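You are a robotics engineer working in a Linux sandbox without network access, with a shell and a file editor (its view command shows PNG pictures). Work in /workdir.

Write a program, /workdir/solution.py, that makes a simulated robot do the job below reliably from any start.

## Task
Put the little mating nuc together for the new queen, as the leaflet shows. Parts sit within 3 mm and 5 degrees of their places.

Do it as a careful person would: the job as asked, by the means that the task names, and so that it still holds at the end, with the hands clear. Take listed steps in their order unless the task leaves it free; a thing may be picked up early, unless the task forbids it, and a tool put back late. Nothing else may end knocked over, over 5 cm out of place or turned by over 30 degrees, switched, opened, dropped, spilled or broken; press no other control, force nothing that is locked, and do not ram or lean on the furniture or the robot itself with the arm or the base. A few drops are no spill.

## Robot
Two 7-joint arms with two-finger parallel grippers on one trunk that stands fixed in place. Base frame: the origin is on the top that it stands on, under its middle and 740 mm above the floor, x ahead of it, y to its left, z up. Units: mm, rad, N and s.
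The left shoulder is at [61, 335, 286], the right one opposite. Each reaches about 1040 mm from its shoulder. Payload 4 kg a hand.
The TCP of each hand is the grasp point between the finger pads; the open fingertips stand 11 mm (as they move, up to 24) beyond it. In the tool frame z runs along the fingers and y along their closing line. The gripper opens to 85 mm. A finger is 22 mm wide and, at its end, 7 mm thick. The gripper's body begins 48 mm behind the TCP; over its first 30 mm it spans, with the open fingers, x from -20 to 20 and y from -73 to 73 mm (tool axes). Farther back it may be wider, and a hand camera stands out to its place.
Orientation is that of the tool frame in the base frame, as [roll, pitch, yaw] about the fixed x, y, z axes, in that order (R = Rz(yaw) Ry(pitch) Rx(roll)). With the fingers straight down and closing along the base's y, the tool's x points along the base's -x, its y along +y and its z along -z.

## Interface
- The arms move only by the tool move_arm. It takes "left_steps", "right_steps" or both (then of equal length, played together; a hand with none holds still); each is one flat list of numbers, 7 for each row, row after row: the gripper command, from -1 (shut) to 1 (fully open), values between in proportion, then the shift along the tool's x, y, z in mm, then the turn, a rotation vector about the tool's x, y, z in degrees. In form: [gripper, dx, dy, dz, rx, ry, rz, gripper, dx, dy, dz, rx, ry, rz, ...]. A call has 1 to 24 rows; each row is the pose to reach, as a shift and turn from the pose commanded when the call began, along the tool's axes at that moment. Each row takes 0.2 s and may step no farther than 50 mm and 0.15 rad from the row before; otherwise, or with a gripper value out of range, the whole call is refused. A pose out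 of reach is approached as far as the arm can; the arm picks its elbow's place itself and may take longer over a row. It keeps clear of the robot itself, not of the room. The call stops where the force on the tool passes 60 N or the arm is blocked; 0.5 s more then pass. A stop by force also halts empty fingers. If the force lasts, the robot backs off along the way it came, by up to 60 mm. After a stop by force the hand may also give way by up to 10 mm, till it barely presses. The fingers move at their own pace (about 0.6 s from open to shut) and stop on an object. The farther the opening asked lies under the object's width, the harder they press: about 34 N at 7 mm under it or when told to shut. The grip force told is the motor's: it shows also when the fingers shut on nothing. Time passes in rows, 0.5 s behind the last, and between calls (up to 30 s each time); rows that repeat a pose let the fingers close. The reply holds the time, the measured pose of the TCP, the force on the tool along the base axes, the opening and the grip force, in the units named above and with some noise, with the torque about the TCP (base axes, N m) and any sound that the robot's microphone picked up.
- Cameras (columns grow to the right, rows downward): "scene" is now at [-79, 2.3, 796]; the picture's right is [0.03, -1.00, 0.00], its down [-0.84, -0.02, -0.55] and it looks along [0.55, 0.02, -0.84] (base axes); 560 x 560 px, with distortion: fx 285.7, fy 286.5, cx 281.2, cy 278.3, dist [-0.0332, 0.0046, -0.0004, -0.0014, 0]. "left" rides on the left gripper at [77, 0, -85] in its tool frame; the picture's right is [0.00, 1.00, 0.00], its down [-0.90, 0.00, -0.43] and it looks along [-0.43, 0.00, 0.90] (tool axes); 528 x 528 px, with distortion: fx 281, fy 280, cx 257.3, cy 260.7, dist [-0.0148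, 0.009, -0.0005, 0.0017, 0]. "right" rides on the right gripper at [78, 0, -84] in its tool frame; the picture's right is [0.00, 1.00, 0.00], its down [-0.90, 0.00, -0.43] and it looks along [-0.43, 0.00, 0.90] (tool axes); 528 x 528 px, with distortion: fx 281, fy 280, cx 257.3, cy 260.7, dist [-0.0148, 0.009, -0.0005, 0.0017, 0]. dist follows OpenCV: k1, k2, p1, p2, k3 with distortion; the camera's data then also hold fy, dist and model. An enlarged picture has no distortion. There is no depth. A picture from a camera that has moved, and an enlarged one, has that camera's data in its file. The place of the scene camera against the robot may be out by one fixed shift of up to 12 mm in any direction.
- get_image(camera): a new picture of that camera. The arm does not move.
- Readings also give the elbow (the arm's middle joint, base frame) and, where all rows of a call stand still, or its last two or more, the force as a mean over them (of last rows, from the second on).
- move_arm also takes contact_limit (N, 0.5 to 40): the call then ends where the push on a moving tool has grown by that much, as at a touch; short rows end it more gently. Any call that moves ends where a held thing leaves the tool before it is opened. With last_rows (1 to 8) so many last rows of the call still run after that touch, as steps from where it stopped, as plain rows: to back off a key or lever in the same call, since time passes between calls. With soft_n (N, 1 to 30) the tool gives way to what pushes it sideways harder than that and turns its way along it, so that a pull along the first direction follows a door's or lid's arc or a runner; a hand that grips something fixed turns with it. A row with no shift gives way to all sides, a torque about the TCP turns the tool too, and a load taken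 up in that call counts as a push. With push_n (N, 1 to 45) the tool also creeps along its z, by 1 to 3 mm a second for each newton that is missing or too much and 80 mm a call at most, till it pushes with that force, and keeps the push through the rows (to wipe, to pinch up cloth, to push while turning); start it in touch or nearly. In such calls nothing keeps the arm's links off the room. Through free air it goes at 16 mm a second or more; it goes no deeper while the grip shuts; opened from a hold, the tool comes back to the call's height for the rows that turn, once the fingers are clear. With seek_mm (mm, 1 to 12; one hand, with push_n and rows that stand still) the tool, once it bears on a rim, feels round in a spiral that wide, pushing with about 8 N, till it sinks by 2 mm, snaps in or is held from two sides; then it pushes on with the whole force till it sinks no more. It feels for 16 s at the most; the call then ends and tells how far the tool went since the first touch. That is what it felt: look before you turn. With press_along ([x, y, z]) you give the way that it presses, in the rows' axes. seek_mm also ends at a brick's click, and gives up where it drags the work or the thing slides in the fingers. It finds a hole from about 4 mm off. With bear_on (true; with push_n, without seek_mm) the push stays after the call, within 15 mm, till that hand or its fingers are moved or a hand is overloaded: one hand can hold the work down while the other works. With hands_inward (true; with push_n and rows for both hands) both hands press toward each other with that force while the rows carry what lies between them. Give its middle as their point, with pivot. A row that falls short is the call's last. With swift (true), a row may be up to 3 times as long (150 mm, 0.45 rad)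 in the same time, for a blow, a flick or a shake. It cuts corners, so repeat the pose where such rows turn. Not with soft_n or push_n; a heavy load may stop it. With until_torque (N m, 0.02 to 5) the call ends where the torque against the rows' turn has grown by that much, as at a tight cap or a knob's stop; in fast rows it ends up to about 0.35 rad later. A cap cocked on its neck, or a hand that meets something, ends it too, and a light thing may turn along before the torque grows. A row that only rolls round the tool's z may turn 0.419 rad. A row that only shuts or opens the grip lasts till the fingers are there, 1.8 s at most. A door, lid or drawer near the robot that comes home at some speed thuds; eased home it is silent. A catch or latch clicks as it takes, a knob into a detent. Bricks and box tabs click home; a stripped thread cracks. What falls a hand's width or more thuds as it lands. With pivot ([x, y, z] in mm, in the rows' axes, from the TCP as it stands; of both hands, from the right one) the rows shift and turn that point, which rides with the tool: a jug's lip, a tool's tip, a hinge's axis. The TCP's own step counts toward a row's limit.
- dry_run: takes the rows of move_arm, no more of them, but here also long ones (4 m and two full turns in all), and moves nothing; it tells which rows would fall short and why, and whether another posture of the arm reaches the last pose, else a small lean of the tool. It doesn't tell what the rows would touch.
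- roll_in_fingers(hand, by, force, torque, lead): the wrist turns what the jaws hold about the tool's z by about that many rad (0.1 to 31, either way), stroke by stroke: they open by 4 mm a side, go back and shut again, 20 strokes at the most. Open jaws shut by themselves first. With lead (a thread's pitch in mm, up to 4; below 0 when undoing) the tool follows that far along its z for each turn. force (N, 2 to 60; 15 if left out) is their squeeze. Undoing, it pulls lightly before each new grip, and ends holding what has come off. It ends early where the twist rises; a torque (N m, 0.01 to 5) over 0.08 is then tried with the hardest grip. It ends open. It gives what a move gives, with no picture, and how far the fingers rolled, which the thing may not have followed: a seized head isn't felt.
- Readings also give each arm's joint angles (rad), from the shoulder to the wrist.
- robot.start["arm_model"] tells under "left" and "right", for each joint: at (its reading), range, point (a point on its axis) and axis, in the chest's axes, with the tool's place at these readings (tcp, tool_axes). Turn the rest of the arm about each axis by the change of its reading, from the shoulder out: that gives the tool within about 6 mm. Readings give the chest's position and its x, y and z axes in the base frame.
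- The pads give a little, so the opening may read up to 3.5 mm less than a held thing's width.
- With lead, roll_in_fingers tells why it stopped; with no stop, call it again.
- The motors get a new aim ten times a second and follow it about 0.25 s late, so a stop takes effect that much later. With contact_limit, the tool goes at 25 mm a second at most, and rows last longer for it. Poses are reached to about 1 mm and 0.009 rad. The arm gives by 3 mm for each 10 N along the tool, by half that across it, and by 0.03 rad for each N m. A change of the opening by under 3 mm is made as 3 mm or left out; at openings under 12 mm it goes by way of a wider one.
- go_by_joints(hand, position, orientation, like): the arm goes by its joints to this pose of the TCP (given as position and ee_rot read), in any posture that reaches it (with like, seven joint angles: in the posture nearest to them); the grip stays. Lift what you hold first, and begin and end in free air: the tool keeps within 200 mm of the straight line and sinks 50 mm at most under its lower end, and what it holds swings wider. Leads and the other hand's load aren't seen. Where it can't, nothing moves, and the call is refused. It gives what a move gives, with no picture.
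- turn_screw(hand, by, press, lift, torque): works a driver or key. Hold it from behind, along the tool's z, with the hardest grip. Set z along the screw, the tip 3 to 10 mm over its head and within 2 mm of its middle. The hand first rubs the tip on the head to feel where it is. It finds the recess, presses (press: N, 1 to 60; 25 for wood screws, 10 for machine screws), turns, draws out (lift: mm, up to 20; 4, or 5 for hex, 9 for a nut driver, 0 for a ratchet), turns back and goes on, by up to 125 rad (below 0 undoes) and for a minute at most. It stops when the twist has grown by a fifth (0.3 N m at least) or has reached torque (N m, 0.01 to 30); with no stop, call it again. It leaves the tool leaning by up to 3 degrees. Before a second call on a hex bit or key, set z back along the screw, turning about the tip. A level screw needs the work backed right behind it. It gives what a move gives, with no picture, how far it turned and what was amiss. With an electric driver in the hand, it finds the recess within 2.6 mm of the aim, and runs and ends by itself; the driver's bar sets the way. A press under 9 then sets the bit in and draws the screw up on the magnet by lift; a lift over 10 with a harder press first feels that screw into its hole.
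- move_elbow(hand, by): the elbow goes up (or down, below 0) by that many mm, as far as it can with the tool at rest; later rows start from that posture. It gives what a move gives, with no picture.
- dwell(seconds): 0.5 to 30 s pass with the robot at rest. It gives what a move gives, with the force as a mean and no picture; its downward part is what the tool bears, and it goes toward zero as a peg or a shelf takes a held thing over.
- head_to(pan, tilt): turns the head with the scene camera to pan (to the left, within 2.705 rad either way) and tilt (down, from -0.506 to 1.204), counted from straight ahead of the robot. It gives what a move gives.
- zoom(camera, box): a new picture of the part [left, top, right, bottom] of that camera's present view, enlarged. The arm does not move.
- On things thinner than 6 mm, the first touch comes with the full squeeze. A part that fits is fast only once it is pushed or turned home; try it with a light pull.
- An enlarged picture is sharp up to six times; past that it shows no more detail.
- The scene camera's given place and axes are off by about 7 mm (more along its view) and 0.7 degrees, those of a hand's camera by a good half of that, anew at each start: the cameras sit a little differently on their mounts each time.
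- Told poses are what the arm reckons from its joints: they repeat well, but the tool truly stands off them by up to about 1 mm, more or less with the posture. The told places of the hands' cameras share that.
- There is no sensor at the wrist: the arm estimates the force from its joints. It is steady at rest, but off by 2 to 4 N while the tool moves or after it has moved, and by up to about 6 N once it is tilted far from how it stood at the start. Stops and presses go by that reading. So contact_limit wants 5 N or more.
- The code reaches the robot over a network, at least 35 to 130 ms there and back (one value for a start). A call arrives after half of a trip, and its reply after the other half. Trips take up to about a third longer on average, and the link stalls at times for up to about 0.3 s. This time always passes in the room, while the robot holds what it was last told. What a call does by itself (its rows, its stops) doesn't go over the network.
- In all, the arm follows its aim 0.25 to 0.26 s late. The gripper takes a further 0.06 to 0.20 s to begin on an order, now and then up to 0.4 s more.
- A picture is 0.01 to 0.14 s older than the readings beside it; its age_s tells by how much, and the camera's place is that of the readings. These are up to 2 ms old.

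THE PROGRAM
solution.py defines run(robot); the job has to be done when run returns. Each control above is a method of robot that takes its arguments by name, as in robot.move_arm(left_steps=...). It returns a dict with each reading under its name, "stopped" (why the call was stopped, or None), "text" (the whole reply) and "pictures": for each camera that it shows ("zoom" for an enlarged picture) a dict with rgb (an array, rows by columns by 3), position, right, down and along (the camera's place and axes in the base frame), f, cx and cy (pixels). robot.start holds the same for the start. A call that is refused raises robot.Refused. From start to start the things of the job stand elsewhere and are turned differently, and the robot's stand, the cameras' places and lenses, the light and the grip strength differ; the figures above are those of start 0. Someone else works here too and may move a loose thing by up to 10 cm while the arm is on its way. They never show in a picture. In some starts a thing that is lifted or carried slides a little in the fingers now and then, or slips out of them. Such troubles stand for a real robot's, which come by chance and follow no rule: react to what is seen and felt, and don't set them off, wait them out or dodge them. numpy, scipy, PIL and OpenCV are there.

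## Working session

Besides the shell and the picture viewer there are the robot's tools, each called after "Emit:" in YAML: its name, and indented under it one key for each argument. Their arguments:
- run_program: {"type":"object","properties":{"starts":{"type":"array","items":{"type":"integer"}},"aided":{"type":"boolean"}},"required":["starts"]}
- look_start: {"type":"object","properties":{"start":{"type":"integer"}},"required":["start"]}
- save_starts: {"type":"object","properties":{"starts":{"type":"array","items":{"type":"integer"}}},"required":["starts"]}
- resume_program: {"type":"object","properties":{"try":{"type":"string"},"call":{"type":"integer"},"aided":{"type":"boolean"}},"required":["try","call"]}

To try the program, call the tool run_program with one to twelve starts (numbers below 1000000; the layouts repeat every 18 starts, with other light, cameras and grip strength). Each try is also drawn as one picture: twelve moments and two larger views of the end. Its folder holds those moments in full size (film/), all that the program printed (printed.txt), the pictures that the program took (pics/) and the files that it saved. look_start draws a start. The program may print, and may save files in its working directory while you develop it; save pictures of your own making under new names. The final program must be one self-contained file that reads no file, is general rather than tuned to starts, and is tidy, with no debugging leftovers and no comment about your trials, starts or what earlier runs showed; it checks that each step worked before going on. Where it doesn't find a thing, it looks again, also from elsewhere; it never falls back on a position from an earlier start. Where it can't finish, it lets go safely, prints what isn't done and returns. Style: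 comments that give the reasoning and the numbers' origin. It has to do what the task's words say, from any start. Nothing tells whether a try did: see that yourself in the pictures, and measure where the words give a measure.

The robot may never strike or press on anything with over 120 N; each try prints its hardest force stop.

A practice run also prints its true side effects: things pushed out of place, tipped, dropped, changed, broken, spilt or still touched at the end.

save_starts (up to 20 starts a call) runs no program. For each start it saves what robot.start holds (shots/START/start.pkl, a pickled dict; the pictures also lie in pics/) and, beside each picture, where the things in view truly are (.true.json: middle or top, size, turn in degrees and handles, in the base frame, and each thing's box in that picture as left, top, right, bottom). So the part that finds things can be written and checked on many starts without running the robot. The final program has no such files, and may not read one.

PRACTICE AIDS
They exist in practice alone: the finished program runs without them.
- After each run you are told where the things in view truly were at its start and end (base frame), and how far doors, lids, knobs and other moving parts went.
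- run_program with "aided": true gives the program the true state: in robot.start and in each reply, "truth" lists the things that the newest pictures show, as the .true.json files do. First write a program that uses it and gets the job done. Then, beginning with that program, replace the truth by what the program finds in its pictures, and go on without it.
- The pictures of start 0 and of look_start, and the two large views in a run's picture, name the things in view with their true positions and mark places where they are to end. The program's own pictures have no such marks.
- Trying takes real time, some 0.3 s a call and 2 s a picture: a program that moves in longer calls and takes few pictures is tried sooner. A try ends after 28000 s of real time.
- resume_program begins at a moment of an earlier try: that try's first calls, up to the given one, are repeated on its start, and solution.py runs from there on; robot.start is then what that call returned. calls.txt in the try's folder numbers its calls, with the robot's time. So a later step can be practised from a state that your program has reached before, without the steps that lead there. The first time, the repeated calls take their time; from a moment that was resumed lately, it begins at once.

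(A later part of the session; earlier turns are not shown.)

```bash
cd /workdir; cat src/g_cell.py src/e_arm.py
```

```text
# ---------------------------------------------------------------- moving and looking

RELEASE = 5  # mm by which the jaws open to let go in the nuc; there is no room for more beside the end frames


def lean(T):
    """Degrees by which a tool's fingers point off straight down."""
    return 180 - tilt(T)


def backed(T, by):
    return T @ shift(z=-by)


def unturned(goal, T, key):
    """The goal in the orientation of T if that is near enough, with the key point (tool frame) kept in its place.

    The wrist's joints stick within 0.009 rad, so asking for a smaller turn only shakes the tool about.
    """
    return goal if angle(T, goal) > 0.6 else pose(apply(goal, key) - T[:3, :3] @ key, T[:3, :3])


class Cell:
    """The robot among the things on the table: it knows where they are, moves clear of them and looks at them."""

    def __init__(self, robot):
        self.robot = robot
        self.arms = {name: Arm(name, robot.start) for name in ("left", "right")}
        self.scene = Camera("scene")
        self.board, self.leaflet, self.body = Thing(BOARD), Thing(LEAFLET, slack=25), Part("nuc body", BODY)
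        self.steps = list_steps()
        self.parts = [part for step in self.steps for part in step]
        self.mast = Thing(MAST, np.eye(4))

    def other(self, arm):
        return self.arms["left" if arm.name == "right" else "right"]

    def tools(self):
        return {name: arm.T for name, arm in self.arms.items()}

    def things(self, *but):
        """All things whose poses are known, but these."""
        return [t for t in (self.board, self.leaflet, self.body, *self.parts)
                if t.T is not None and t not in but and not (self.body in but and t.holder is self.body)]

    def load(self, arm):
        return next((part for part in self.parts if part.holder == arm.name), None)

    # ---- room

    def gap(self, T, opening, obstacles, load=None):
        """The narrowest gap, up to 40 mm, from a gripper at T and its load (a thing in the tool frame) to the table
        and the obstacles."""
        points, room = gripper_probes(round(opening))
        if load is not None:
            points = np.vstack([points, apply(load.T, load.shape.probes)])
            room = np.append(room, np.zeros(len(load.shape.probes)))
        gap = min(40, (points @ T[2, :3] + T[2, 3] - room).min())
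        for thing in obstacles:
            shape, relative = thing.shape, inv(thing.place(self.tools())) @ T
            reach = np.maximum(shape.high - shape.middle, 0) + 45 + thing.slack
            if np.any(np.abs(apply(relative, (0, 0, -50)) - shape.middle) > reach + 200):
                continue
            local = apply(relative, points)
            near = np.all(np.abs(local - shape.middle) < reach, 1)
            if near.any():
                gap = min(gap, (shape.distance(local[near]) - room[near]).min() - thing.slack)
                if gap < 15 and shape.radius < 100:  # a thin part could slip between the gripper's probes
                    gap = min(gap, gripper_shape(round(opening)).distance(apply(inv(relative), shape.probes)).min())
        return gap

    def obstacles(self, arm, *but):
        """What this arm has to keep clear of: the things, the mast and the other hand."""
        other = self.other(arm)
        return self.things(self.load(arm), *but) + [self.mast, Thing(gripper_shape(round(other.opening)), other.T)]

    def links_clear(self, arm, q):
        mine, theirs = arm.balls(q)[6:, :3], self.other(arm).balls(self.other(arm).q)[:, :3]
        mine = np.vstack([mine, apply(arm.chain(q)[0], [(60, 0, -110), (0, 0, -90)])])
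        return (np.linalg.norm(mine[:, None] - theirs, axis=2).min() > 125 and mine[:-2, 2].min() > 130
                and (self.leaflet.T is None or LEAFLET.distance(apply(inv(self.leaflet.T), mine[:-2])).min() > 70))

    def route(self, arm, goal, start=None, q=None, load=None, but=None, opening=None):
        """Rows to the goal through free air, and the joints there; None if there is no way.

        The straight way is tried first, then ways up, over and down, each with the wrist rolling either way round.
        """
        start, q, load = (arm.T, arm.q, self.load(arm)) if start is None else (start, q, load)
        obstacles, opening = self.obstacles(arm, but), min(opening or arm.asked or arm.opening, 85)
        points = gripper_probes(round(opening))[0]
        if load is not None:
            points = np.vstack([points, apply(load.T, load.shape.corners)])
        ends = (start, goal)
        lows = [apply(T, points)[:, 2].min() for T in ends]
        near = [min(12, self.gap(T, opening, obstacles, load) - 1.5) for T in ends]
        # What isn't modelled, or has been moved unseen, is 116 mm high at most; the leaflet is 265 mm high.
        for height in (0, 135, 200, 310)[int(min(lows) < 125 and apart(start, goal) > 130):]:
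            up, over = (arm.pulled_in(raised(T, height - low)) if low < height else T for T, low in zip(ends, lows))
            for long_way in (False, True):
                legs = [rows_between(start, up) + [up] if up is not start else [], rows_between(up, over, long_way),
                        [over] + rows_between(over, goal) if over is not goal else []]
                wanted = np.repeat([near[0], 12 if height else min(near), near[1]], [len(leg) for leg in legs])
                rows = sum(legs, [])
                course = arm.follow(q, rows)
                if course is None:
                    continue
                halves = [nudged(A, step_between(A, B) / 2) for A, B in zip([start] + rows, rows)]
                wanted = np.minimum(wanted, np.maximum(min(near), [min(apart(T, E) for E in ends) / 4 for T in halves]))
                checks = [*zip(rows, wanted), *zip(halves, wanted)]
                if (all(self.gap(T, opening, obstacles, load) >= least for T, least in checks)
                        and all(self.links_clear(arm, joints) for joints in course[::-2])):
                    return rows, course[-1]
        return None

    @contextmanager
    def imagined(self, arm, T, q):
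        """For planning: as if the arm stood so."""
        real = arm.T, arm.q
        arm.T, arm.q = T, q
        try:
            yield
        finally:
            arm.T, arm.q = real

    # ---- moves

    def take_in(self, reply):
        for arm in self.arms.values():
            arm.read(reply)
            part = self.load(arm)
            if part is not None and arm.asked == 0 and arm.opening < max(part.grip.width - 5, 0.5):
                part.last, arm.asked = apply(arm.T @ part.T, part.shape.middle), part.grip.width + RELEASE
                part.T, part.holder, part.sure = None, None, False
                raise Trouble(f"the {part.name} has left the fingers")

    def play(self, arm, rows, then_open=None, **options):
        """Run the tool through these poses, and in the last set another opening if one is given.
        Tells why the robot stopped early, or None."""
        for first in range(0, len(rows), 20):  # 20 rows turn by less than half a turn
            moves = [inv(arm.T) @ row for row in rows[first:first + 20]]
            steps = [float(x) for M in moves for x in (arm.asked / 42.5 - 1, *M[:3, 3], *np.degrees(rotvec(M)))]
            if then_open and first + 20 >= len(rows):
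                arm.asked, steps[-7] = then_open, then_open / 42.5 - 1
            reply = self.robot.move_arm(**{f"{arm.name}_steps": steps}, **options)
            self.take_in(reply)
            if reply["stopped"]:
                return reply["stopped"]
        return None

    def jaws(self, arm, opening):
        arm.asked = min(opening, 85)
        self.play(arm, [arm.T])

    def feel_to(self, arm, goal, force=7, mm=5, start=None):
        """A slow straight move that ends at a touch; tells whether it got there. If the tool is not quite at the
        given start, the first row brings it onto the line."""
        return self.play(arm, rows_between(arm.T if start is None else start, goal, mm=mm), contact_limit=force) is None

    def travel(self, arm, goal, rows=None):
        if rows is None:
            rows = (self.route(arm, goal) or [None])[0]
        if rows is None:
            raise Trouble(f"the {arm.name} hand has no free way")
        stopped = self.play(arm, rows)
        if stopped or apart(arm.T, goal) > 12 or angle(arm.T, goal) > 3:
            raise Trouble(f"the {arm.name} hand did not arrive: {stopped or 'it fell short'}")

    def park(self, arm, tidy=False):
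        """Put the hand out of the way. Tidy, or with its joints wound up: into the home posture too."""
        home, q = arm.home
        if apart(arm.T, home) > 20:
            roll = heading(pose(R=Rotation.align_vectors([-EZ], [arm.T[:3, 2]])[0].as_matrix()) @ arm.T @ DOWN)
            for more in (0, 60, -60, 120, -120, 180):
                goal = pose(home[:3, 3]) @ turn(EZ, roll + more) @ DOWN
                way = self.route(arm, goal)
                if way:
                    self.travel(arm, goal, way[0])
                    break
            else:
                self.play(arm, rows_between(arm.T, arm.pulled_in(raised(arm.T, max(0, 370 - arm.T[2, 3])))))
                tidy = True
        wound_up = np.abs(arm.q[[0, 2, 4]]).max() > 1.7 or arm.q[[1, 5]].min() < 0
        if tidy or (wound_up and self.load(arm) is None):
            turned = Rotation.from_matrix(home[:3, :3]).as_euler("xyz")
            with suppress(self.robot.Refused):  # then nothing has moved, and the plans start from this posture
                self.take_in(self.robot.go_by_joints(hand=arm.name, position=home[:3, 3].tolist(),
                                                     orientation=turned.tolist(), like=q.tolist()))
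        arm.parked = arm.T, arm.q

    def plan_or_tidy(self, arm, plan, *arguments):
        """Make a plan for an arm; if there is one only from the home posture, go there first."""
        found = plan(arm, *arguments)
        if not found:
            with self.imagined(arm, *arm.home):
                hopeful = plan(arm, *arguments)
            if hopeful:
                self.park(arm, tidy=True)
                found = plan(arm, *arguments)
        return found

    # ---- looks

    def look(self, arm, target=None, radius=None):
        """A picture from a hand's camera (or with None from the scene camera), enlarged round a target if given."""
        camera = arm.camera if arm else self.scene
        first = self.robot.start["pictures"][camera.name]
        size = len(first["rgb"])
        centre, half = np.full(2, size / 2), size / 2
        if target is not None:
            T = (arm.T @ arm.eye if arm else View(first, camera).told) @ camera.mount
            *across, depth = apply(inv(T), target)
            scale = first["f"] / max(depth, 1)
            half = np.clip(radius * scale, size / 12, size / 2)  # six times enlarged is the most that shows more
            centre = np.clip((first["cx"], first["cy"]) + scale * np.array(across), half, size - half)
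        picture = self.robot.zoom(camera=camera.name, box=[*map(float, centre - half), *map(float, centre + half)])
        balls = np.vstack([a.balls(a.q)[:None if a is not arm else -4] for a in self.arms.values()])
        openings = {name: a.opening for name, a in self.arms.items()}
        view = View(picture["pictures"]["zoom"], camera, self.tools(), openings, balls)
        if arm:  # the joints' readings place the camera more truly than the picture's data do
            view.told = arm.T @ arm.eye
        return view

    def go_and_see(self, arm, points, earlier=(), slants=(35,), distances=(220, 300), subjects=(), room=15):
        """Bring the hand's camera to where it sees these points well, from another side than the earlier views."""
        target, options = (points.min(0) + points.max(0)) / 2, []
        for azimuth, slant, distance in itertools.product(range(0, 360, 30), slants, distances):
            # The target is put 13.5 degrees off the tool's axis, where the fingers hide the least around it.
            T = turn(EZ, azimuth) @ turn(EY, 13.5 - slant) @ DOWN
            sight = apply(T @ turn(EY, -13.5), EZ)
            T[:3, 3] = target - distance * sight - T[:3, :3] @ arm.eye[:3, 3]
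            alike = max([unit(target - view.T[:3, 3]) @ sight for view in earlier], default=0)
            if arm.might_reach(T):
                effort = apart(arm.T, T) / 400 + angle(arm.T, T) / 150 + RANDOM.random() / 3
                loss = 12 * max(alike - 0.65, 0) + (distance - distances[0]) / 100 + abs(slant - slants[0]) / 30
                options.append((effort + loss, T))
        obstacles, other, good = self.obstacles(arm), self.other(arm), []
        if self.gap(arm.T, 85, obstacles) > 15:  # open fingers hide less
            arm.asked = 85
        for cost, T in sorted(options, key=lambda option: option[0]):
            if len(good) < 14 and self.gap(T, arm.asked, obstacles) > room:
                hidden = covered(apply(T, arm.eye[:3, 3]), points, [t for t in obstacles if t not in subjects],
                                 self.tools(), other.balls(other.q))
                good.append((cost + 5 * hidden.mean(), T))
        for _, T in sorted(good, key=lambda option: option[0]):
            way = self.route(arm, T)
            if way:
                return self.travel(arm, T, way[0])
        raise Trouble(f"the {arm.name} hand finds no place to look from")

    def free_arm_for(self, point):
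        """The empty hand that is nearer to a point; the other one makes room."""
        arm = min((a for a in self.arms.values() if self.load(a) is None),
                  key=lambda a: np.linalg.norm(a.points[1] - point) + np.linalg.norm(a.T[:3, 3] - point) / 4)
        self.park(self.other(arm))
        return arm


# ---------------------------------------------------------------- the arms

DOWN = pose(R=np.diag([-1.0, 1.0, -1.0]))  # fingers straight down


class Trouble(Exception):
    """A step did not work out as planned."""


def rows_between(A, B, long_way=False, mm=45, degrees=8):
    """Poses from A to B in steps that one row may make. The fingers swing the short way and roll either way."""
    across = np.cross(A[:3, 2], B[:3, 2])
    swing = unit(across) * np.arctan2(np.linalg.norm(across), A[:3, 2] @ B[:3, 2])
    roll = np.radians(heading(inv(pose(R=rot(swing)) @ A) @ B))
    if long_way:
        roll -= np.copysign(2 * np.pi, roll)
    count = int(max(apart(A, B) / mm, np.degrees(np.hypot(roll, np.linalg.norm(swing))) / degrees)) + 1
    return [pose(A[:3, 3] + k * (B[:3, 3] - A[:3, 3]), rot(k * swing) @ A[:3, :3] @ rot(k * roll * EZ))
            for k in np.arange(1, count + 1) / count]


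def raised(T, by):
    return shift(z=by) @ T


class Arm:
    """One arm: its joints' geometry, its camera, its last readings and the opening that it was last asked for."""

    def __init__(self, name, start):
        self.name, self.side = name, 1 if name == "left" else -1
        model, chest = start["arm_model"][name], pose(start["chest position"], np.transpose(start["chest axes"]))
        self.zero, self.range = np.array(model["at"]), np.array(model["range"])
        self.points, self.axes = apply(chest, model["point"]), unit(model["axis"] @ chest[:3, :3].T)
        self.tool = chest @ pose(model["tcp"], Rotation.from_matrix(np.transpose(model["tool_axes"])).as_matrix())
        self.read(start)
        self.asked, self.camera = 85, Camera(name)
        self.eye = inv(self.T) @ View(start["pictures"][name], self.camera).told
        # Home is out to the arm's side, above the leaflet's height, with all joints near the middle of their ranges.
        q = np.array([-0.2 * self.side, 0.3, 0, 1.4, 0, 1.4, 0])
        T = shift(440, 420 * self.side, 350) @ turn(EZ, heading(self.chain(q)[0] @ DOWN)) @ DOWN
        self.home = self.parked = T, self.follow(q, rows_between(self.chain(q)[0], T))[-1]

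    def read(self, reply):
        position, turned, force, joints, self.opening = (
            reply[f"{self.name}_{key}"] for key in ("position", "ee_rot", "force", "joint angles", "opening"))
        self.T = pose(position, Rotation.from_euler("xyz", turned).as_matrix())
        self.force, self.q = np.array(force), np.array(joints)

    def chain(self, q):
        """The tool's pose at these joint angles, and a point and the axis of each joint."""
        R, p, points, axes = np.eye(3), np.zeros(3), [], []
        for point, axis, by in zip(self.points, self.axes, q - self.zero):
            points.append(R @ point + p)
            axes.append(R @ axis)
            R = R @ rot(axis * by)
            p = points[-1] - R @ point
        return pose(p, R) @ self.tool, np.array(points), np.array(axes)

    def balls(self, q):
        """The links as a string of balls (x, y, z, radius), from the foot to the gripper."""
        points = self.chain(q)[1]
        stations = [points[0] * (1, 1, 0), points[1], points[3], points[5], points[6]]
        centres = np.vstack([np.linspace(a, b, n) for a, b, n in zip(stations, stations[1:], (5, 8, 6, 4))])
        return np.c_[centres, np.full(len(centres), 58)]

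    def might_reach(self, T):
        """A quick test. By the arm model, the wrist lies 310 mm behind the TCP and 245 to 730 mm off the shoulder."""
        return 290 < np.linalg.norm(apply(T, (0, 0, -310)) - self.points[1]) < 715

    def pulled_in(self, T):
        """The pose, drawn level toward the shoulder as far as it needs to be within reach."""
        *level, up = apply(T, (0, 0, -310)) - self.points[1]
        excess = np.linalg.norm(level) - np.sqrt(max(700 ** 2 - up ** 2, 0))
        return shift(*(-unit(level) * max(excess, 0))) @ T

    def follow(self, q, rows):
        """The joints at each row, as the arm takes the least joint motion; None if one would come near its limit."""
        course = []
        low, high = np.minimum(self.range[:, 0] + 0.15, q), np.maximum(self.range[:, 1] - 0.15, q)
        low[3] = min(0.35, q[3])  # a stretched elbow makes the other joints race
        for row in rows:
            for _ in range(2):
                T, points, axes = self.chain(q)
                J = np.vstack([np.cross(axes, T[:3, 3] - points).T / 300, axes.T])
                miss = np.append((row[:3, 3] - T[:3, 3]) / 300, cv2.Rodrigues(row[:3, :3] @ T[:3, :3].T)[0])
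                step = J.T @ np.linalg.solve(J @ J.T + 1e-4 * np.eye(6), miss)
                q = q + step
                if np.abs(step).max() > 0.5:
                    return None
            if np.any(q < low - 0.02) or np.any(q > high + 0.02):
                return None
            course.append(q)
        return course
```

```bash
cd /workdir; cat src/h_watch.py src/f_grips.py
```

```text
# ---------------------------------------------------------------- finding the things and keeping track of them

SEEN = 0.16  # agreement from which a close picture shows the thing; a wrong pose scores under 0.1
FIXED = [1e-3] * 3 + [1e-5] * 3  # deviations of a prior that lets nothing move


def middle_of(thing):
    return apply(thing.place(), thing.shape.middle)


def displacement(shape, A, B):
    """How far any corner of a shape is apart between two poses."""
    return np.linalg.norm(apply(A, shape.hull) - apply(B, shape.hull), axis=1).max()


def lookalikes(shape, T):
    """The pose, and those that look much like it: half turns about the middle of the shape's main solid, or about the
    crown board's knob. The stubby round parts have nearly the same outline however they lie."""
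    centres = [shape.middle if shape in (FRAME, CORK, PLUG) else shape.solids[0].corners.mean(0)]
    centres += [shape.solids[1].corners.mean(0)] * (shape is CROWN)
    turns = [turn(axis, 180) for axis in ((EZ,) if shape in (BODY, CROWN, ROOF) else (EX, EY, EZ))]
    if shape in (CORK, PLUG):
        turns = [pose(R=Rotation.align_vectors([axis], [EZ])[0].as_matrix()) for axis in even_directions(30)]
    return [T] + [T @ pose(centre) @ R @ pose(-centre) for centre in centres for R in turns]


def pinched(part, T):
    """A part's pose in the tool frame once the jaws have shut on it at T. Flat pads square and centre what they hold,
    but leave a round knob turned as it was."""
    off = T @ part.grip.T
    spin = rotvec(off) * (EY + EZ if part.shape is CROWN else EY)
    pinch = shift(z=fingertip(part.grip.width) - 5)
    return pinch @ pose((inv(pinch) @ off @ pinch)[:3, 3] * (1, 0, 1), rot(spin)) @ inv(pinch) @ inv(part.grip.T)


class Watch(Cell):
    def survey(self):
        """Find everything, and on the way learn how the cameras sit on their mounts."""
        for arm in self.arms.values():  # nothing is known yet: up first, then aside
            self.play(arm, rows_between(arm.T, arm.pulled_in(raised(arm.T, max(0, 350 - arm.T[2, 3])))))
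        for arm in sorted(self.arms.values(), key=lambda a: -a.side * a.T[1, 3]):
            self.park(arm)
        board, body = self.board, self.body
        wide = self.look(None)
        balance(wide)
        best_of(board, search_board(wide), [wide], [], (20, 10, 6), 4, standing)
        scene = self.look(None, board.T[:3, 3], 520)
        balance(scene, [board])
        # The leaflet is white like several parts, so it has to be known first. It stands about square to the board.
        poses = search(LEAFLET, [scene], [board], 0, board.T[:3, 3], wanted=2)
        x, y, _ = apply(inv(board.T), poses[0][:3, 3])
        poses += [board.T @ shift(x + dx, y + dy, -board.T[2, 3]) for dx in range(-80, 81, 40) for dy in (-30, 0, 30)]
        leaflets = [T for _, T in best_of(self.leaflet, poses, [scene], [board], (30, 15, 8), 4, standing)[:3]]
        body.T = search(BODY, [scene], self.things(), MAT, board.T[:3, 3], 430)[0]

        # Each hand looks at its end of the board, then at the body from two sides, which tells its camera's offset.
        views = []
        ends = sorted(apply(board.T, [(-270, -10, 30), (270, -10, 30)]), key=lambda end: -end[1])
        for arm, end in zip(self.arms.values(), ends):
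            self.park(self.other(arm))
            self.go_and_see(arm, end[None], slants=(10, 25), distances=(340, 300), room=30)
            views.append(self.look(arm))
            balance(views[-1], self.things())
            for count, distance in enumerate((320, 250)):
                earlier = views[len(views) - count:]
                self.go_and_see(arm, middle_of(body)[None], earlier, (30, 20), (distance, 320), [body], room=30)
                views.append(self.look(arm))
        # A camera's own finger pads are the one thing whose place it knows exactly.
        pads, cameras = [Thing(PADS, np.eye(4), name) for name in self.arms], [a.camera for a in self.arms.values()]
        priors = {pad: (pad.T, FIXED) for pad in pads}
        fit(views, pads, (), (16, 10, 6, 3, 1.5), priors, cameras)
        best_of(board, [board.T, board.T @ turn(EZ, 180)], views, [body], (25, 12, 6, 3), 2, standing)
        poses = search(BODY, views, self.things(body), MAT, body.T[:3, 3], wanted=2)
        best_of(body, poses + lookalikes(BODY, poses[0])[1:], views, self.things(), (12, 6, 3), 2, standing)
        for reaches in ((6, 4, 2.5), (4, 2.5, 1.5, 1.5)):
            # The board's rim and racks are rows of like edges, in which a fit may settle one edge off.
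            shifted = [board.T @ shift(*way) for way in itertools.product((0, -16, 16, -32, 32), (0, -10, 10))]
            best_of(board, shifted, views, [body, self.leaflet], (10, 5, 3), 1.5, standing)
            priors[board] = standing(raised(board.T, -board.T[2, 3]), 0.3)
            priors[body] = standing(raised(body.T, MAT - body.T[2, 3]), 0.3)
            fit(views, [board, body, *pads], [self.leaflet], reaches, priors, cameras)
        fit([scene], [board, body], [self.leaflet], (25, 15, 8, 4, 3), {t: (t.T, FIXED) for t in (board, body)},
            [self.scene])
        if agreement(views, board, self.things(), 2) < SEEN / 4:  # its border hardly stands out from the table
            raise Trouble("the board with the parts was not made out")
        body.sure = agreement(views, body, self.things(), 1.5) > SEEN
        views.append(scene)
        best_of(self.leaflet, leaflets, views, [board, body], (15, 8, 5), 4, standing)

        # Parts that stand in their racks come first, and large parts before small: what is known misleads no search.
        for part in self.parts:
            if part.homes and self.spot(part, views, in_rack=True)[0][0] < SEEN:
                part.T = None
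        for part in sorted((p for p in self.parts if p.T is None), key=lambda p: -p.shape.radius):
            if self.spot(part, views)[0][0] < SEEN / 2:
                part.T = None
        for part in self.parts:
            part.sure = part.T is not None and tilt(part.T) < 5

    def spot(self, part, views, near=None, in_rack=False):
        """Rough poses of a part from far pictures, as (score, pose), the best first."""
        others, poses = self.things(part), [self.board.T @ home for home in part.homes]
        if in_rack:
            return best_of(part, poses, views, others, (4, 2.5), 1.5, lambda T: (T, [2] * 3 + [0.03] * 3))
        if part is self.body:
            poses = search(BODY, views, others, MAT, near, wanted=3)
            return best_of(part, poses + lookalikes(BODY, poses[0])[1:], views, self.things(), (12, 6, 3), 1.5,
                           lambda T: standing(T, 5))
        return best_of(part, poses + search(part.shape, views, others, near=near), views, others, (8, 4, 2.5), 1.5)

    def inspect(self, part):
        """Look at a resting part from near and from several sides; tells whether it is there."""
        middle, part.views = middle_of(part), []
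        arm = self.free_arm_for(middle)
        points = apply(part.T, part.shape.hull * 0.9 + part.shape.middle * 0.1)
        for slant in (30, 45, 45)[:2 + (part.shape in (RED, GREEN))]:  # a slide's knob may hide under it
            try:
                self.go_and_see(arm, points, part.views, (slant, 20), (240, 320), [part])
            except Trouble:
                if not part.views:
                    raise
            part.views.append(self.look(arm, middle, part.shape.radius + 35))
        if part is self.body:
            poses = [part.T] + search(BODY, part.views, self.things(part), MAT, middle, wanted=2)
            score = best_of(part, [turned for T in poses for turned in lookalikes(BODY, T)], part.views, self.things(),
                            (15, 8, 4, 2, 1.2), prior=lambda T: standing(T, 5))
        else:
            others = self.things(part)
            best_of(part, [part.T] + search(part.shape, part.views, others, near=middle, wanted=3), part.views, others)
            for _ in range(2):  # the true pose may be two such turns away
                score = best_of(part, lookalikes(part.shape, part.T), part.views, others, (5, 2.5, 1.2, 1))
        if part.round and tilt(part.T) > 8:  # of a round part's headings, take the one with a level x axis
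            axis = part.T[:3, 2]
            level = unit(np.cross(EZ, axis))
            part.T = pose(part.T[:3, 3], np.c_[level, np.cross(axis, level), axis])
        # Bare wood passes more easily for a small round part, and the bare mat for the clear board.
        part.sure = score[0][0] > SEEN * (2 if part.round or part.shape.clear else 1.2)
        return part.sure

    def find(self, part, afresh=False):
        """Make sure of a resting part's pose: look where it should be, then around there, then everywhere.
        Afresh: what was taken for the part may have been something else, so begin with everywhere."""
        if afresh:
            part.last = None
        elif part.T is not None:
            if part.sure:
                return
            part.last = middle_of(part)
            if self.inspect(part):
                return
        places = list(apply(self.board.T, [(x, y, 20) for x in (-300, 0, 300) for y in (-110, 110)]))
        for near, spots in ((part.last, [part.last] * 2), (None, places)):
            if spots[0] is None:
                continue
            if part is not self.body:
                part.T = None
            views = []
            for spot in sorted(spots, key=lambda p: p[1]):
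                arm = self.free_arm_for(spot)
                try:
                    self.go_and_see(arm, np.array([(*spot[:2], 40)]), views[-1:], (20, 10, 35), (330, 380), [part], 30)
                except Trouble:
                    continue
                views.append(self.look(arm))
            if near is None:
                self.park(arm)
                views.append(self.look(None, self.board.T[:3, 3], 620))
            for score, part.T in self.spot(part, views, near)[:2] if views else ():
                if score > SEEN / 4 and self.inspect(part):
                    return
        if part is not self.body:
            part.T = None
        raise Trouble(f"the {part.name} is nowhere to be seen")

    def track(self, thing, views, but=None):
        """Bring a resting thing's pose up to date; the agreement with the last of the pictures."""
        start, others, results = thing.T, self.things(but), []
        expected, sigma = standing(start, 2) if thing is self.body else (start, [3, 3, 2, 0.02, 0.02, 0.1])
        for reaches, loose in (((2, 1.2, 1), 1), ((10, 5, 2.5, 1.5, 1), 2)):
            thing.T = start
            fit(views, [thing], others, reaches, {thing: (expected, np.multiply(sigma, loose))})
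            score = agreement(views[-1:], thing, others)
            # Most of the time nothing has moved, so a pose farther off has to agree better by that much more.
            results.append((score / (1 + min(displacement(thing.shape, start, thing.T), 20) / 30), score, thing.T))
        _, score, T = max(results, key=lambda result: result[0])
        thing.T = T if score > SEEN / 2 else start
        return score

    def track_held(self, part, views, fresh=False, side=None):
        """Bring a held part's pose up to date from its own hand's pictures; tells by how many mm it has slipped.

        One camera judges depth poorly, so the pose is kept tied to the anchor unless another agrees clearly better.
        With a picture from the side, by the other hand, the body is fitted too, and so is that camera's place, because
        the two arms' readings disagree by a millimetre or two.
        """
        others, anchor, body, cameras = self.things(), part.anchor, self.body.T, []
        pinch = shift(z=fingertip(part.grip.width) - 5)
        if side:
            cameras, views = [Camera(side.camera.name)], views + [side]
            cameras[0].cast, side.told, side.camera = side.camera.cast, side.T, cameras[0]

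        def attempt(start, reaches, slide, swing):
            part.T, self.body.T = start, body
            priors = {part: (start, [slide, 0.3, slide, 0.004, swing, swing if part.shape is CROWN else 0.004])}
            if side:
                priors[self.body], side.camera.mount = standing(body, 2), np.eye(4)
            fit(views, list(priors), others, reaches, priors, cameras)
            inward = -(inv(pinch) @ part.T @ inv(anchor) @ pinch)[2, 3]  # its weight can only draw it outward
            return agreement(views, part, others) * (inward < 3), part.T, self.body.T

        reaches = (4, 2.5, 1.5, 1) if fresh or side else (1.5, 1)
        steady = attempt(anchor, reaches, 1.5, 0.015) if fresh else attempt(anchor, reaches, 0.7, 0.005)
        loose = [attempt(anchor, (3, 1.5, 1), 3, 0.05), attempt(shift(z=4.5) @ anchor, (3, 1.5, 1), 3, 0.05),
                 attempt(anchor, (10, 5, 2.5, 1.5, 1), 6, 0.15)]
        if max(result[0] for result in (steady, *loose)) < 1.5 * SEEN:
            loose += [attempt(pinch @ shift(z=dz) @ turn(EY, a) @ inv(pinch) @ anchor, (8, 4, 2, 1), 6, 0.15)
                      for a, dz in ((0, 6), (12, 2), (-12, 2), (25, 2), (-25, 2), (45, 2), (-45, 2))]
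        if fresh and not part.round:  # it may have been moved along the pads while the hand came down
            shifted = [part.grip.bent(aside, 0, 0, 0) for aside in (-45, -30, -15, 15, 30, 45)]
            loose += [attempt(inv(g.T), (8, 4, 2, 1), 6, 0.05) for g in shifted if bearing(part.shape, g) > 20]
        best = max(loose, key=lambda result: result[0])
        slip = displacement(part.shape, anchor, best[1])
        slipped = best[0] > max(1.15 * steady[0], SEEN) and slip > 1.2
        if slipped and best[0] < 1.6 * steady[0] + 0.05:  # most edges lie alike in both poses; the others must decide
            old, new = own_edges(views, part, others, steady[1], best[1])
            slipped = new > 3 * old + 2.5
        _, part.T, self.body.T = best if slipped else steady
        if slipped or fresh:
            part.anchor = part.T
        return slip * slipped


# ---------------------------------------------------------------- ways to hold the parts, and their places in the nuc

class Grip:
    """The tool's pose in a part's frame, the width between the pads, and how much the grip is disliked."""

    def __init__(self, T, width, cost):
        self.T, self.width, self.cost = T, width, cost

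    def bent(self, aside, deeper, lean, skew):
        """This grip shifted between the pads (mm) and turned about the fingertips (degrees)."""
        tips = shift(z=fingertip(self.width) - 4)
        T = self.T @ tips @ shift(aside, 0, deeper) @ turn(EY, lean) @ turn(EX, skew) @ inv(tips)
        return Grip(T, self.width, self.cost + 1)


def bearing(shape, grip):
    """The area (mm^2) on which the weaker pad would bear; 0 if something wider than the grip is in its way."""
    x, z = (a.ravel() for a in np.meshgrid(np.arange(-10, 11, 2), fingertip(grip.width) - np.arange(0.5, 14)))
    pads = [apply(grip.T, np.c_[x, np.full(len(x), s * (grip.width / 2 + 5)), z]) for s in (1, -1)]
    gaps = [shape.entries(*ends).min(1) * (grip.width + 10) - 5 for ends in (pads, pads[::-1])]
    return min(2 * np.sum(gap < 0.8) * (gap.min() > -1) for gap in gaps)


def grips(anchors, closing, width, approaches, beyond, leans=(0,), cost=0.0, skews=(0,)):
    """Grips with the fingertips so far beyond an anchor, leaning about the closing line, the camera on either side.
    A skew leans the hand toward one finger, to keep it off a wall; friction holds the part askew between the pads."""
    found = []
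    for anchor, approach, lean, skew, side in itertools.product(anchors, approaches, leans, skews, (1, -1)):
        y, z = side * unit(closing), apply(turn(closing, lean), approach)
        depth = beyond + width / 2 * abs(np.sin(np.radians(skew))) - fingertip(width)
        T = pose(anchor, np.c_[np.cross(y, z), y, z]) @ turn(EX, skew) @ shift(z=depth)
        found.append(Grip(T, width, cost + abs(lean) / 25 + abs(skew) / 5))
    return found


def round_grips(anchor, width, approach, beyond, leans, cost=0.0):
    return [grip for a in np.radians(range(0, 180, 30))
            for grip in grips([anchor], (np.cos(a), np.sin(a), 0), width, [approach], beyond, leans, cost)]


SLIGHT, WIDE = (0, 12, -12, 25, -25), (0, 20, -20, 40, -40)
ANY = (0, 22, -22, 45, -45, 67, -67, 90, -90)

# The bars are held by their top 8 mm only: deeper, the fingers' links would meet the nuc's ledge or the next part.
# The costly grips serve to take up a part that lies on its side, for the other hand to take it over.
FRAME_GRIPS = (grips([(0, 0, 74)], EX, 12, [-EZ], 4, SLIGHT)
               + grips([(0, y, 74) for y in (-30, 30)], EX, 12, [-EZ], 4, WIDE, 3)
               + grips([(0, y, 39) for y in (-28, 0, 28)], EZ, 78, [EX, -EX], 2.5, SLIGHT, 4)
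               + grips([(0, y, 72) for y in (-61, 61)], EZ, 12, [EX, -EX], 3, (0,), 6)
               + grips([(0, 45, 30)], EX, 8, [-EY], 4, WIDE, 4) + grips([(0, -45, 30)], EX, 8, [EY], 4, WIDE, 4)
               + grips([(0, 0, 4)], EX, 8, [EZ], 4, WIDE, 4))
EXCLUDER_GRIPS = (grips([(0, 0, 81)], EX, 12, [-EZ], 4, SLIGHT)
                  + grips([(0, y, 81) for y in (-20, 20)], EX, 12, [-EZ], 4, WIDE, 3)
                  + grips([(2.3, y, 80) for y in (-20, 20)], EZ, 10, [-EX], 0, (0,), 6)
                  + grips([(-2.3, y, 80) for y in (-20, 20)], EZ, 10, [EX], 0, (0,), 6)
                  + grips([(0, 48, 35)], EX, 3, [-EY], 8, WIDE, 4) + grips([(0, -48, 35)], EX, 3, [EY], 8, WIDE, 4)
                  + grips([(0, 0, 5)], EX, 3, [EZ], 8, WIDE, 4))
FEEDER_GRIPS = (grips([(0, 0, 68)], EY, 12, [-EZ], 9, SLIGHT)
                + grips([(0, y, 66) for y in (-28, 28)], EX, 56, [-EZ], 6, WIDE, 4))
SLIDE_GRIPS = (grips([(0, -15.5, 67)], EX, 14, [apply(turn(EX, 10), -EZ)], 5, (0, -10, 15, 35, 55, 80))
               + grips([(0, 0, z) for z in (18, 30, 36, 42, 54)], EX, 48, [EY, -EY], 4, WIDE, 2, (0, 8, -8))
               + grips([(0, 0, 6)], EX, 48, [EZ], 8, WIDE, 2)
               + grips([(x, 0, 37) for x in (-12, 12)], EZ, 74, [EY, -EY], 3, SLIGHT, 4)
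               + grips([(18, 0, 25)], EY, 3, [-EX], 8, WIDE, 2) + grips([(-18, 0, 25)], EY, 3, [EX], 8, WIDE, 2)
               + grips([(0, 0, 6)], EY, 3, [EZ], 8, WIDE, 2))
for slide_grip in SLIDE_GRIPS[:12]:  # from the knob's side, the camera sees the slide's foot and the channel
    slide_grip.cost += 3 * (slide_grip.T[0, 1] > 0)
CROWN_GRIPS = round_grips((20, 0, 11), 15, -EZ, 5, SLIGHT[:3])
for crown_grip in CROWN_GRIPS:  # from over the near end, the camera sees three of the clear board's edges
    crown_grip.cost += 1.5 * (1 - crown_grip.T[0, 0])
PLUG_GRIPS = (round_grips((0, 0, 27), 24, -EZ, 5, (0,)) + round_grips((0, 0, 28.5), 24, -EZ, 4, (22, -22))
              + round_grips((0, 0, 31), 24, -EZ, 3.5, (42, -42), 6) + round_grips((0, 0, 6), 15, EZ, 3, ANY, 3)
              + grips([(0, 0, 16.5)], EZ, 33, [EY, -EY], 4, WIDE, 4))
CORK_GRIPS = (round_grips((0, 0, 16), 34, -EZ, 4, ANY) + round_grips((0, 0, 4), 24, EZ, 3, SLIGHT[:3], 3)
              + grips([(0, 0, 11)], EZ, 22, [EY, -EY], 4, WIDE, 4))
ROOF_GRIPS = grips([(0, 0, 44)], EY, 16, [-EZ], 7, SLIGHT)


class Part(Thing):
    """A part and what is to become of it.

    seat: its origin in the body's frame when it is in. turns: the headings in which it fits there. stops: offsets from
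    the seat at which it is looked at on its way in; the second is 7 mm above where it first has to fit. nudges: the
    directions in which that fit is tight. homes: its poses in the board's racks. key: the height in the part at which
    it has to fit. push: the force (N) with which it may be pushed home; tapered ends need more to centre themselves.
    """

    def __init__(self, name, shape, grips_=(), seat=None, turns=(), stops=(), nudges=(), homes=(), key=0, push=8):
        super().__init__(shape)
        self.name, self.grips, self.nudges, self.homes = name, grips_, nudges, homes
        self.key, self.push = key * EZ, push
        self.seats = [pose(seat) @ turn(EZ, degrees) for degrees in turns]
        self.stops = [np.array(stop if np.ndim(stop) else (0, 0, stop), float) for stop in stops]
        self.round = len(turns) > 2
        self.grip = None  # by which it is held
        self.anchor = None  # its pose in the fingers when it was last seen to have moved there
        self.views = []  # close pictures of it where it lies now
        self.sure = False  # is its pose known well enough to reach for it?
        self.last = None  # where it was lost from sight


def list_steps():
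    """The leaflet's steps in their order; within a step the order is free."""
    both, any_way = (0, 180), range(0, 360, 30)
    slides = [Part(name, shape, SLIDE_GRIPS, (x, -70.3, 8), (0,), [(0, -3, 115), 48, 32], [EY, EX],
                   [shift(rack, -115, MAT) @ turn(EZ, a) for a in both])
              for name, shape, x, rack in (("vent slide", GREEN, CHANNEL, -20), ("entrance slide", RED, -CHANNEL, -95))]
    return [
        [Part("queen excluder", EXCLUDER, EXCLUDER_GRIPS, (GROOVE, 0, 12), both, [118, 94, 79, 62], [EX, EY],
              [shift(-349, -75, MAT)])],
        [Part("feeder", FEEDER, FEEDER_GRIPS, (63.1, 0, 12), both, [118, 94, 74], [EY, EX])],
        [Part("comb frame", FRAME, FRAME_GRIPS, (x, 0, 19), both, [110, 29, 17], [EY], [shift(rack, -75, MAT)], key=66)
         for x, rack in zip(NOTCHES, (-175, -233, -291))],
        slides,
        [Part("crown board", CROWN, CROWN_GRIPS, (0, 0, 99), (0,), [55, 15], [EY, EX],
              [shift(275, -88, 19) @ turn(EZ, a) for a in both])],
        [Part("cork", CORK, CORK_GRIPS, (FEED_HOLE, 0, 93), any_way, [45, 16], [EX, EY], [shift(118, -120, 22)],
              push=14),
         Part("cell plug", PLUG, PLUG_GRIPS, (CELL_HOLE, 0, 82.5), any_way, [55, 26], [EX, EY], [shift(50, -120, 11)],
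              push=14)],
        [Part("roof", ROOF, ROOF_GRIPS, (0, 0, 97), both, [55, 18], [EY, EX])],
    ]
```

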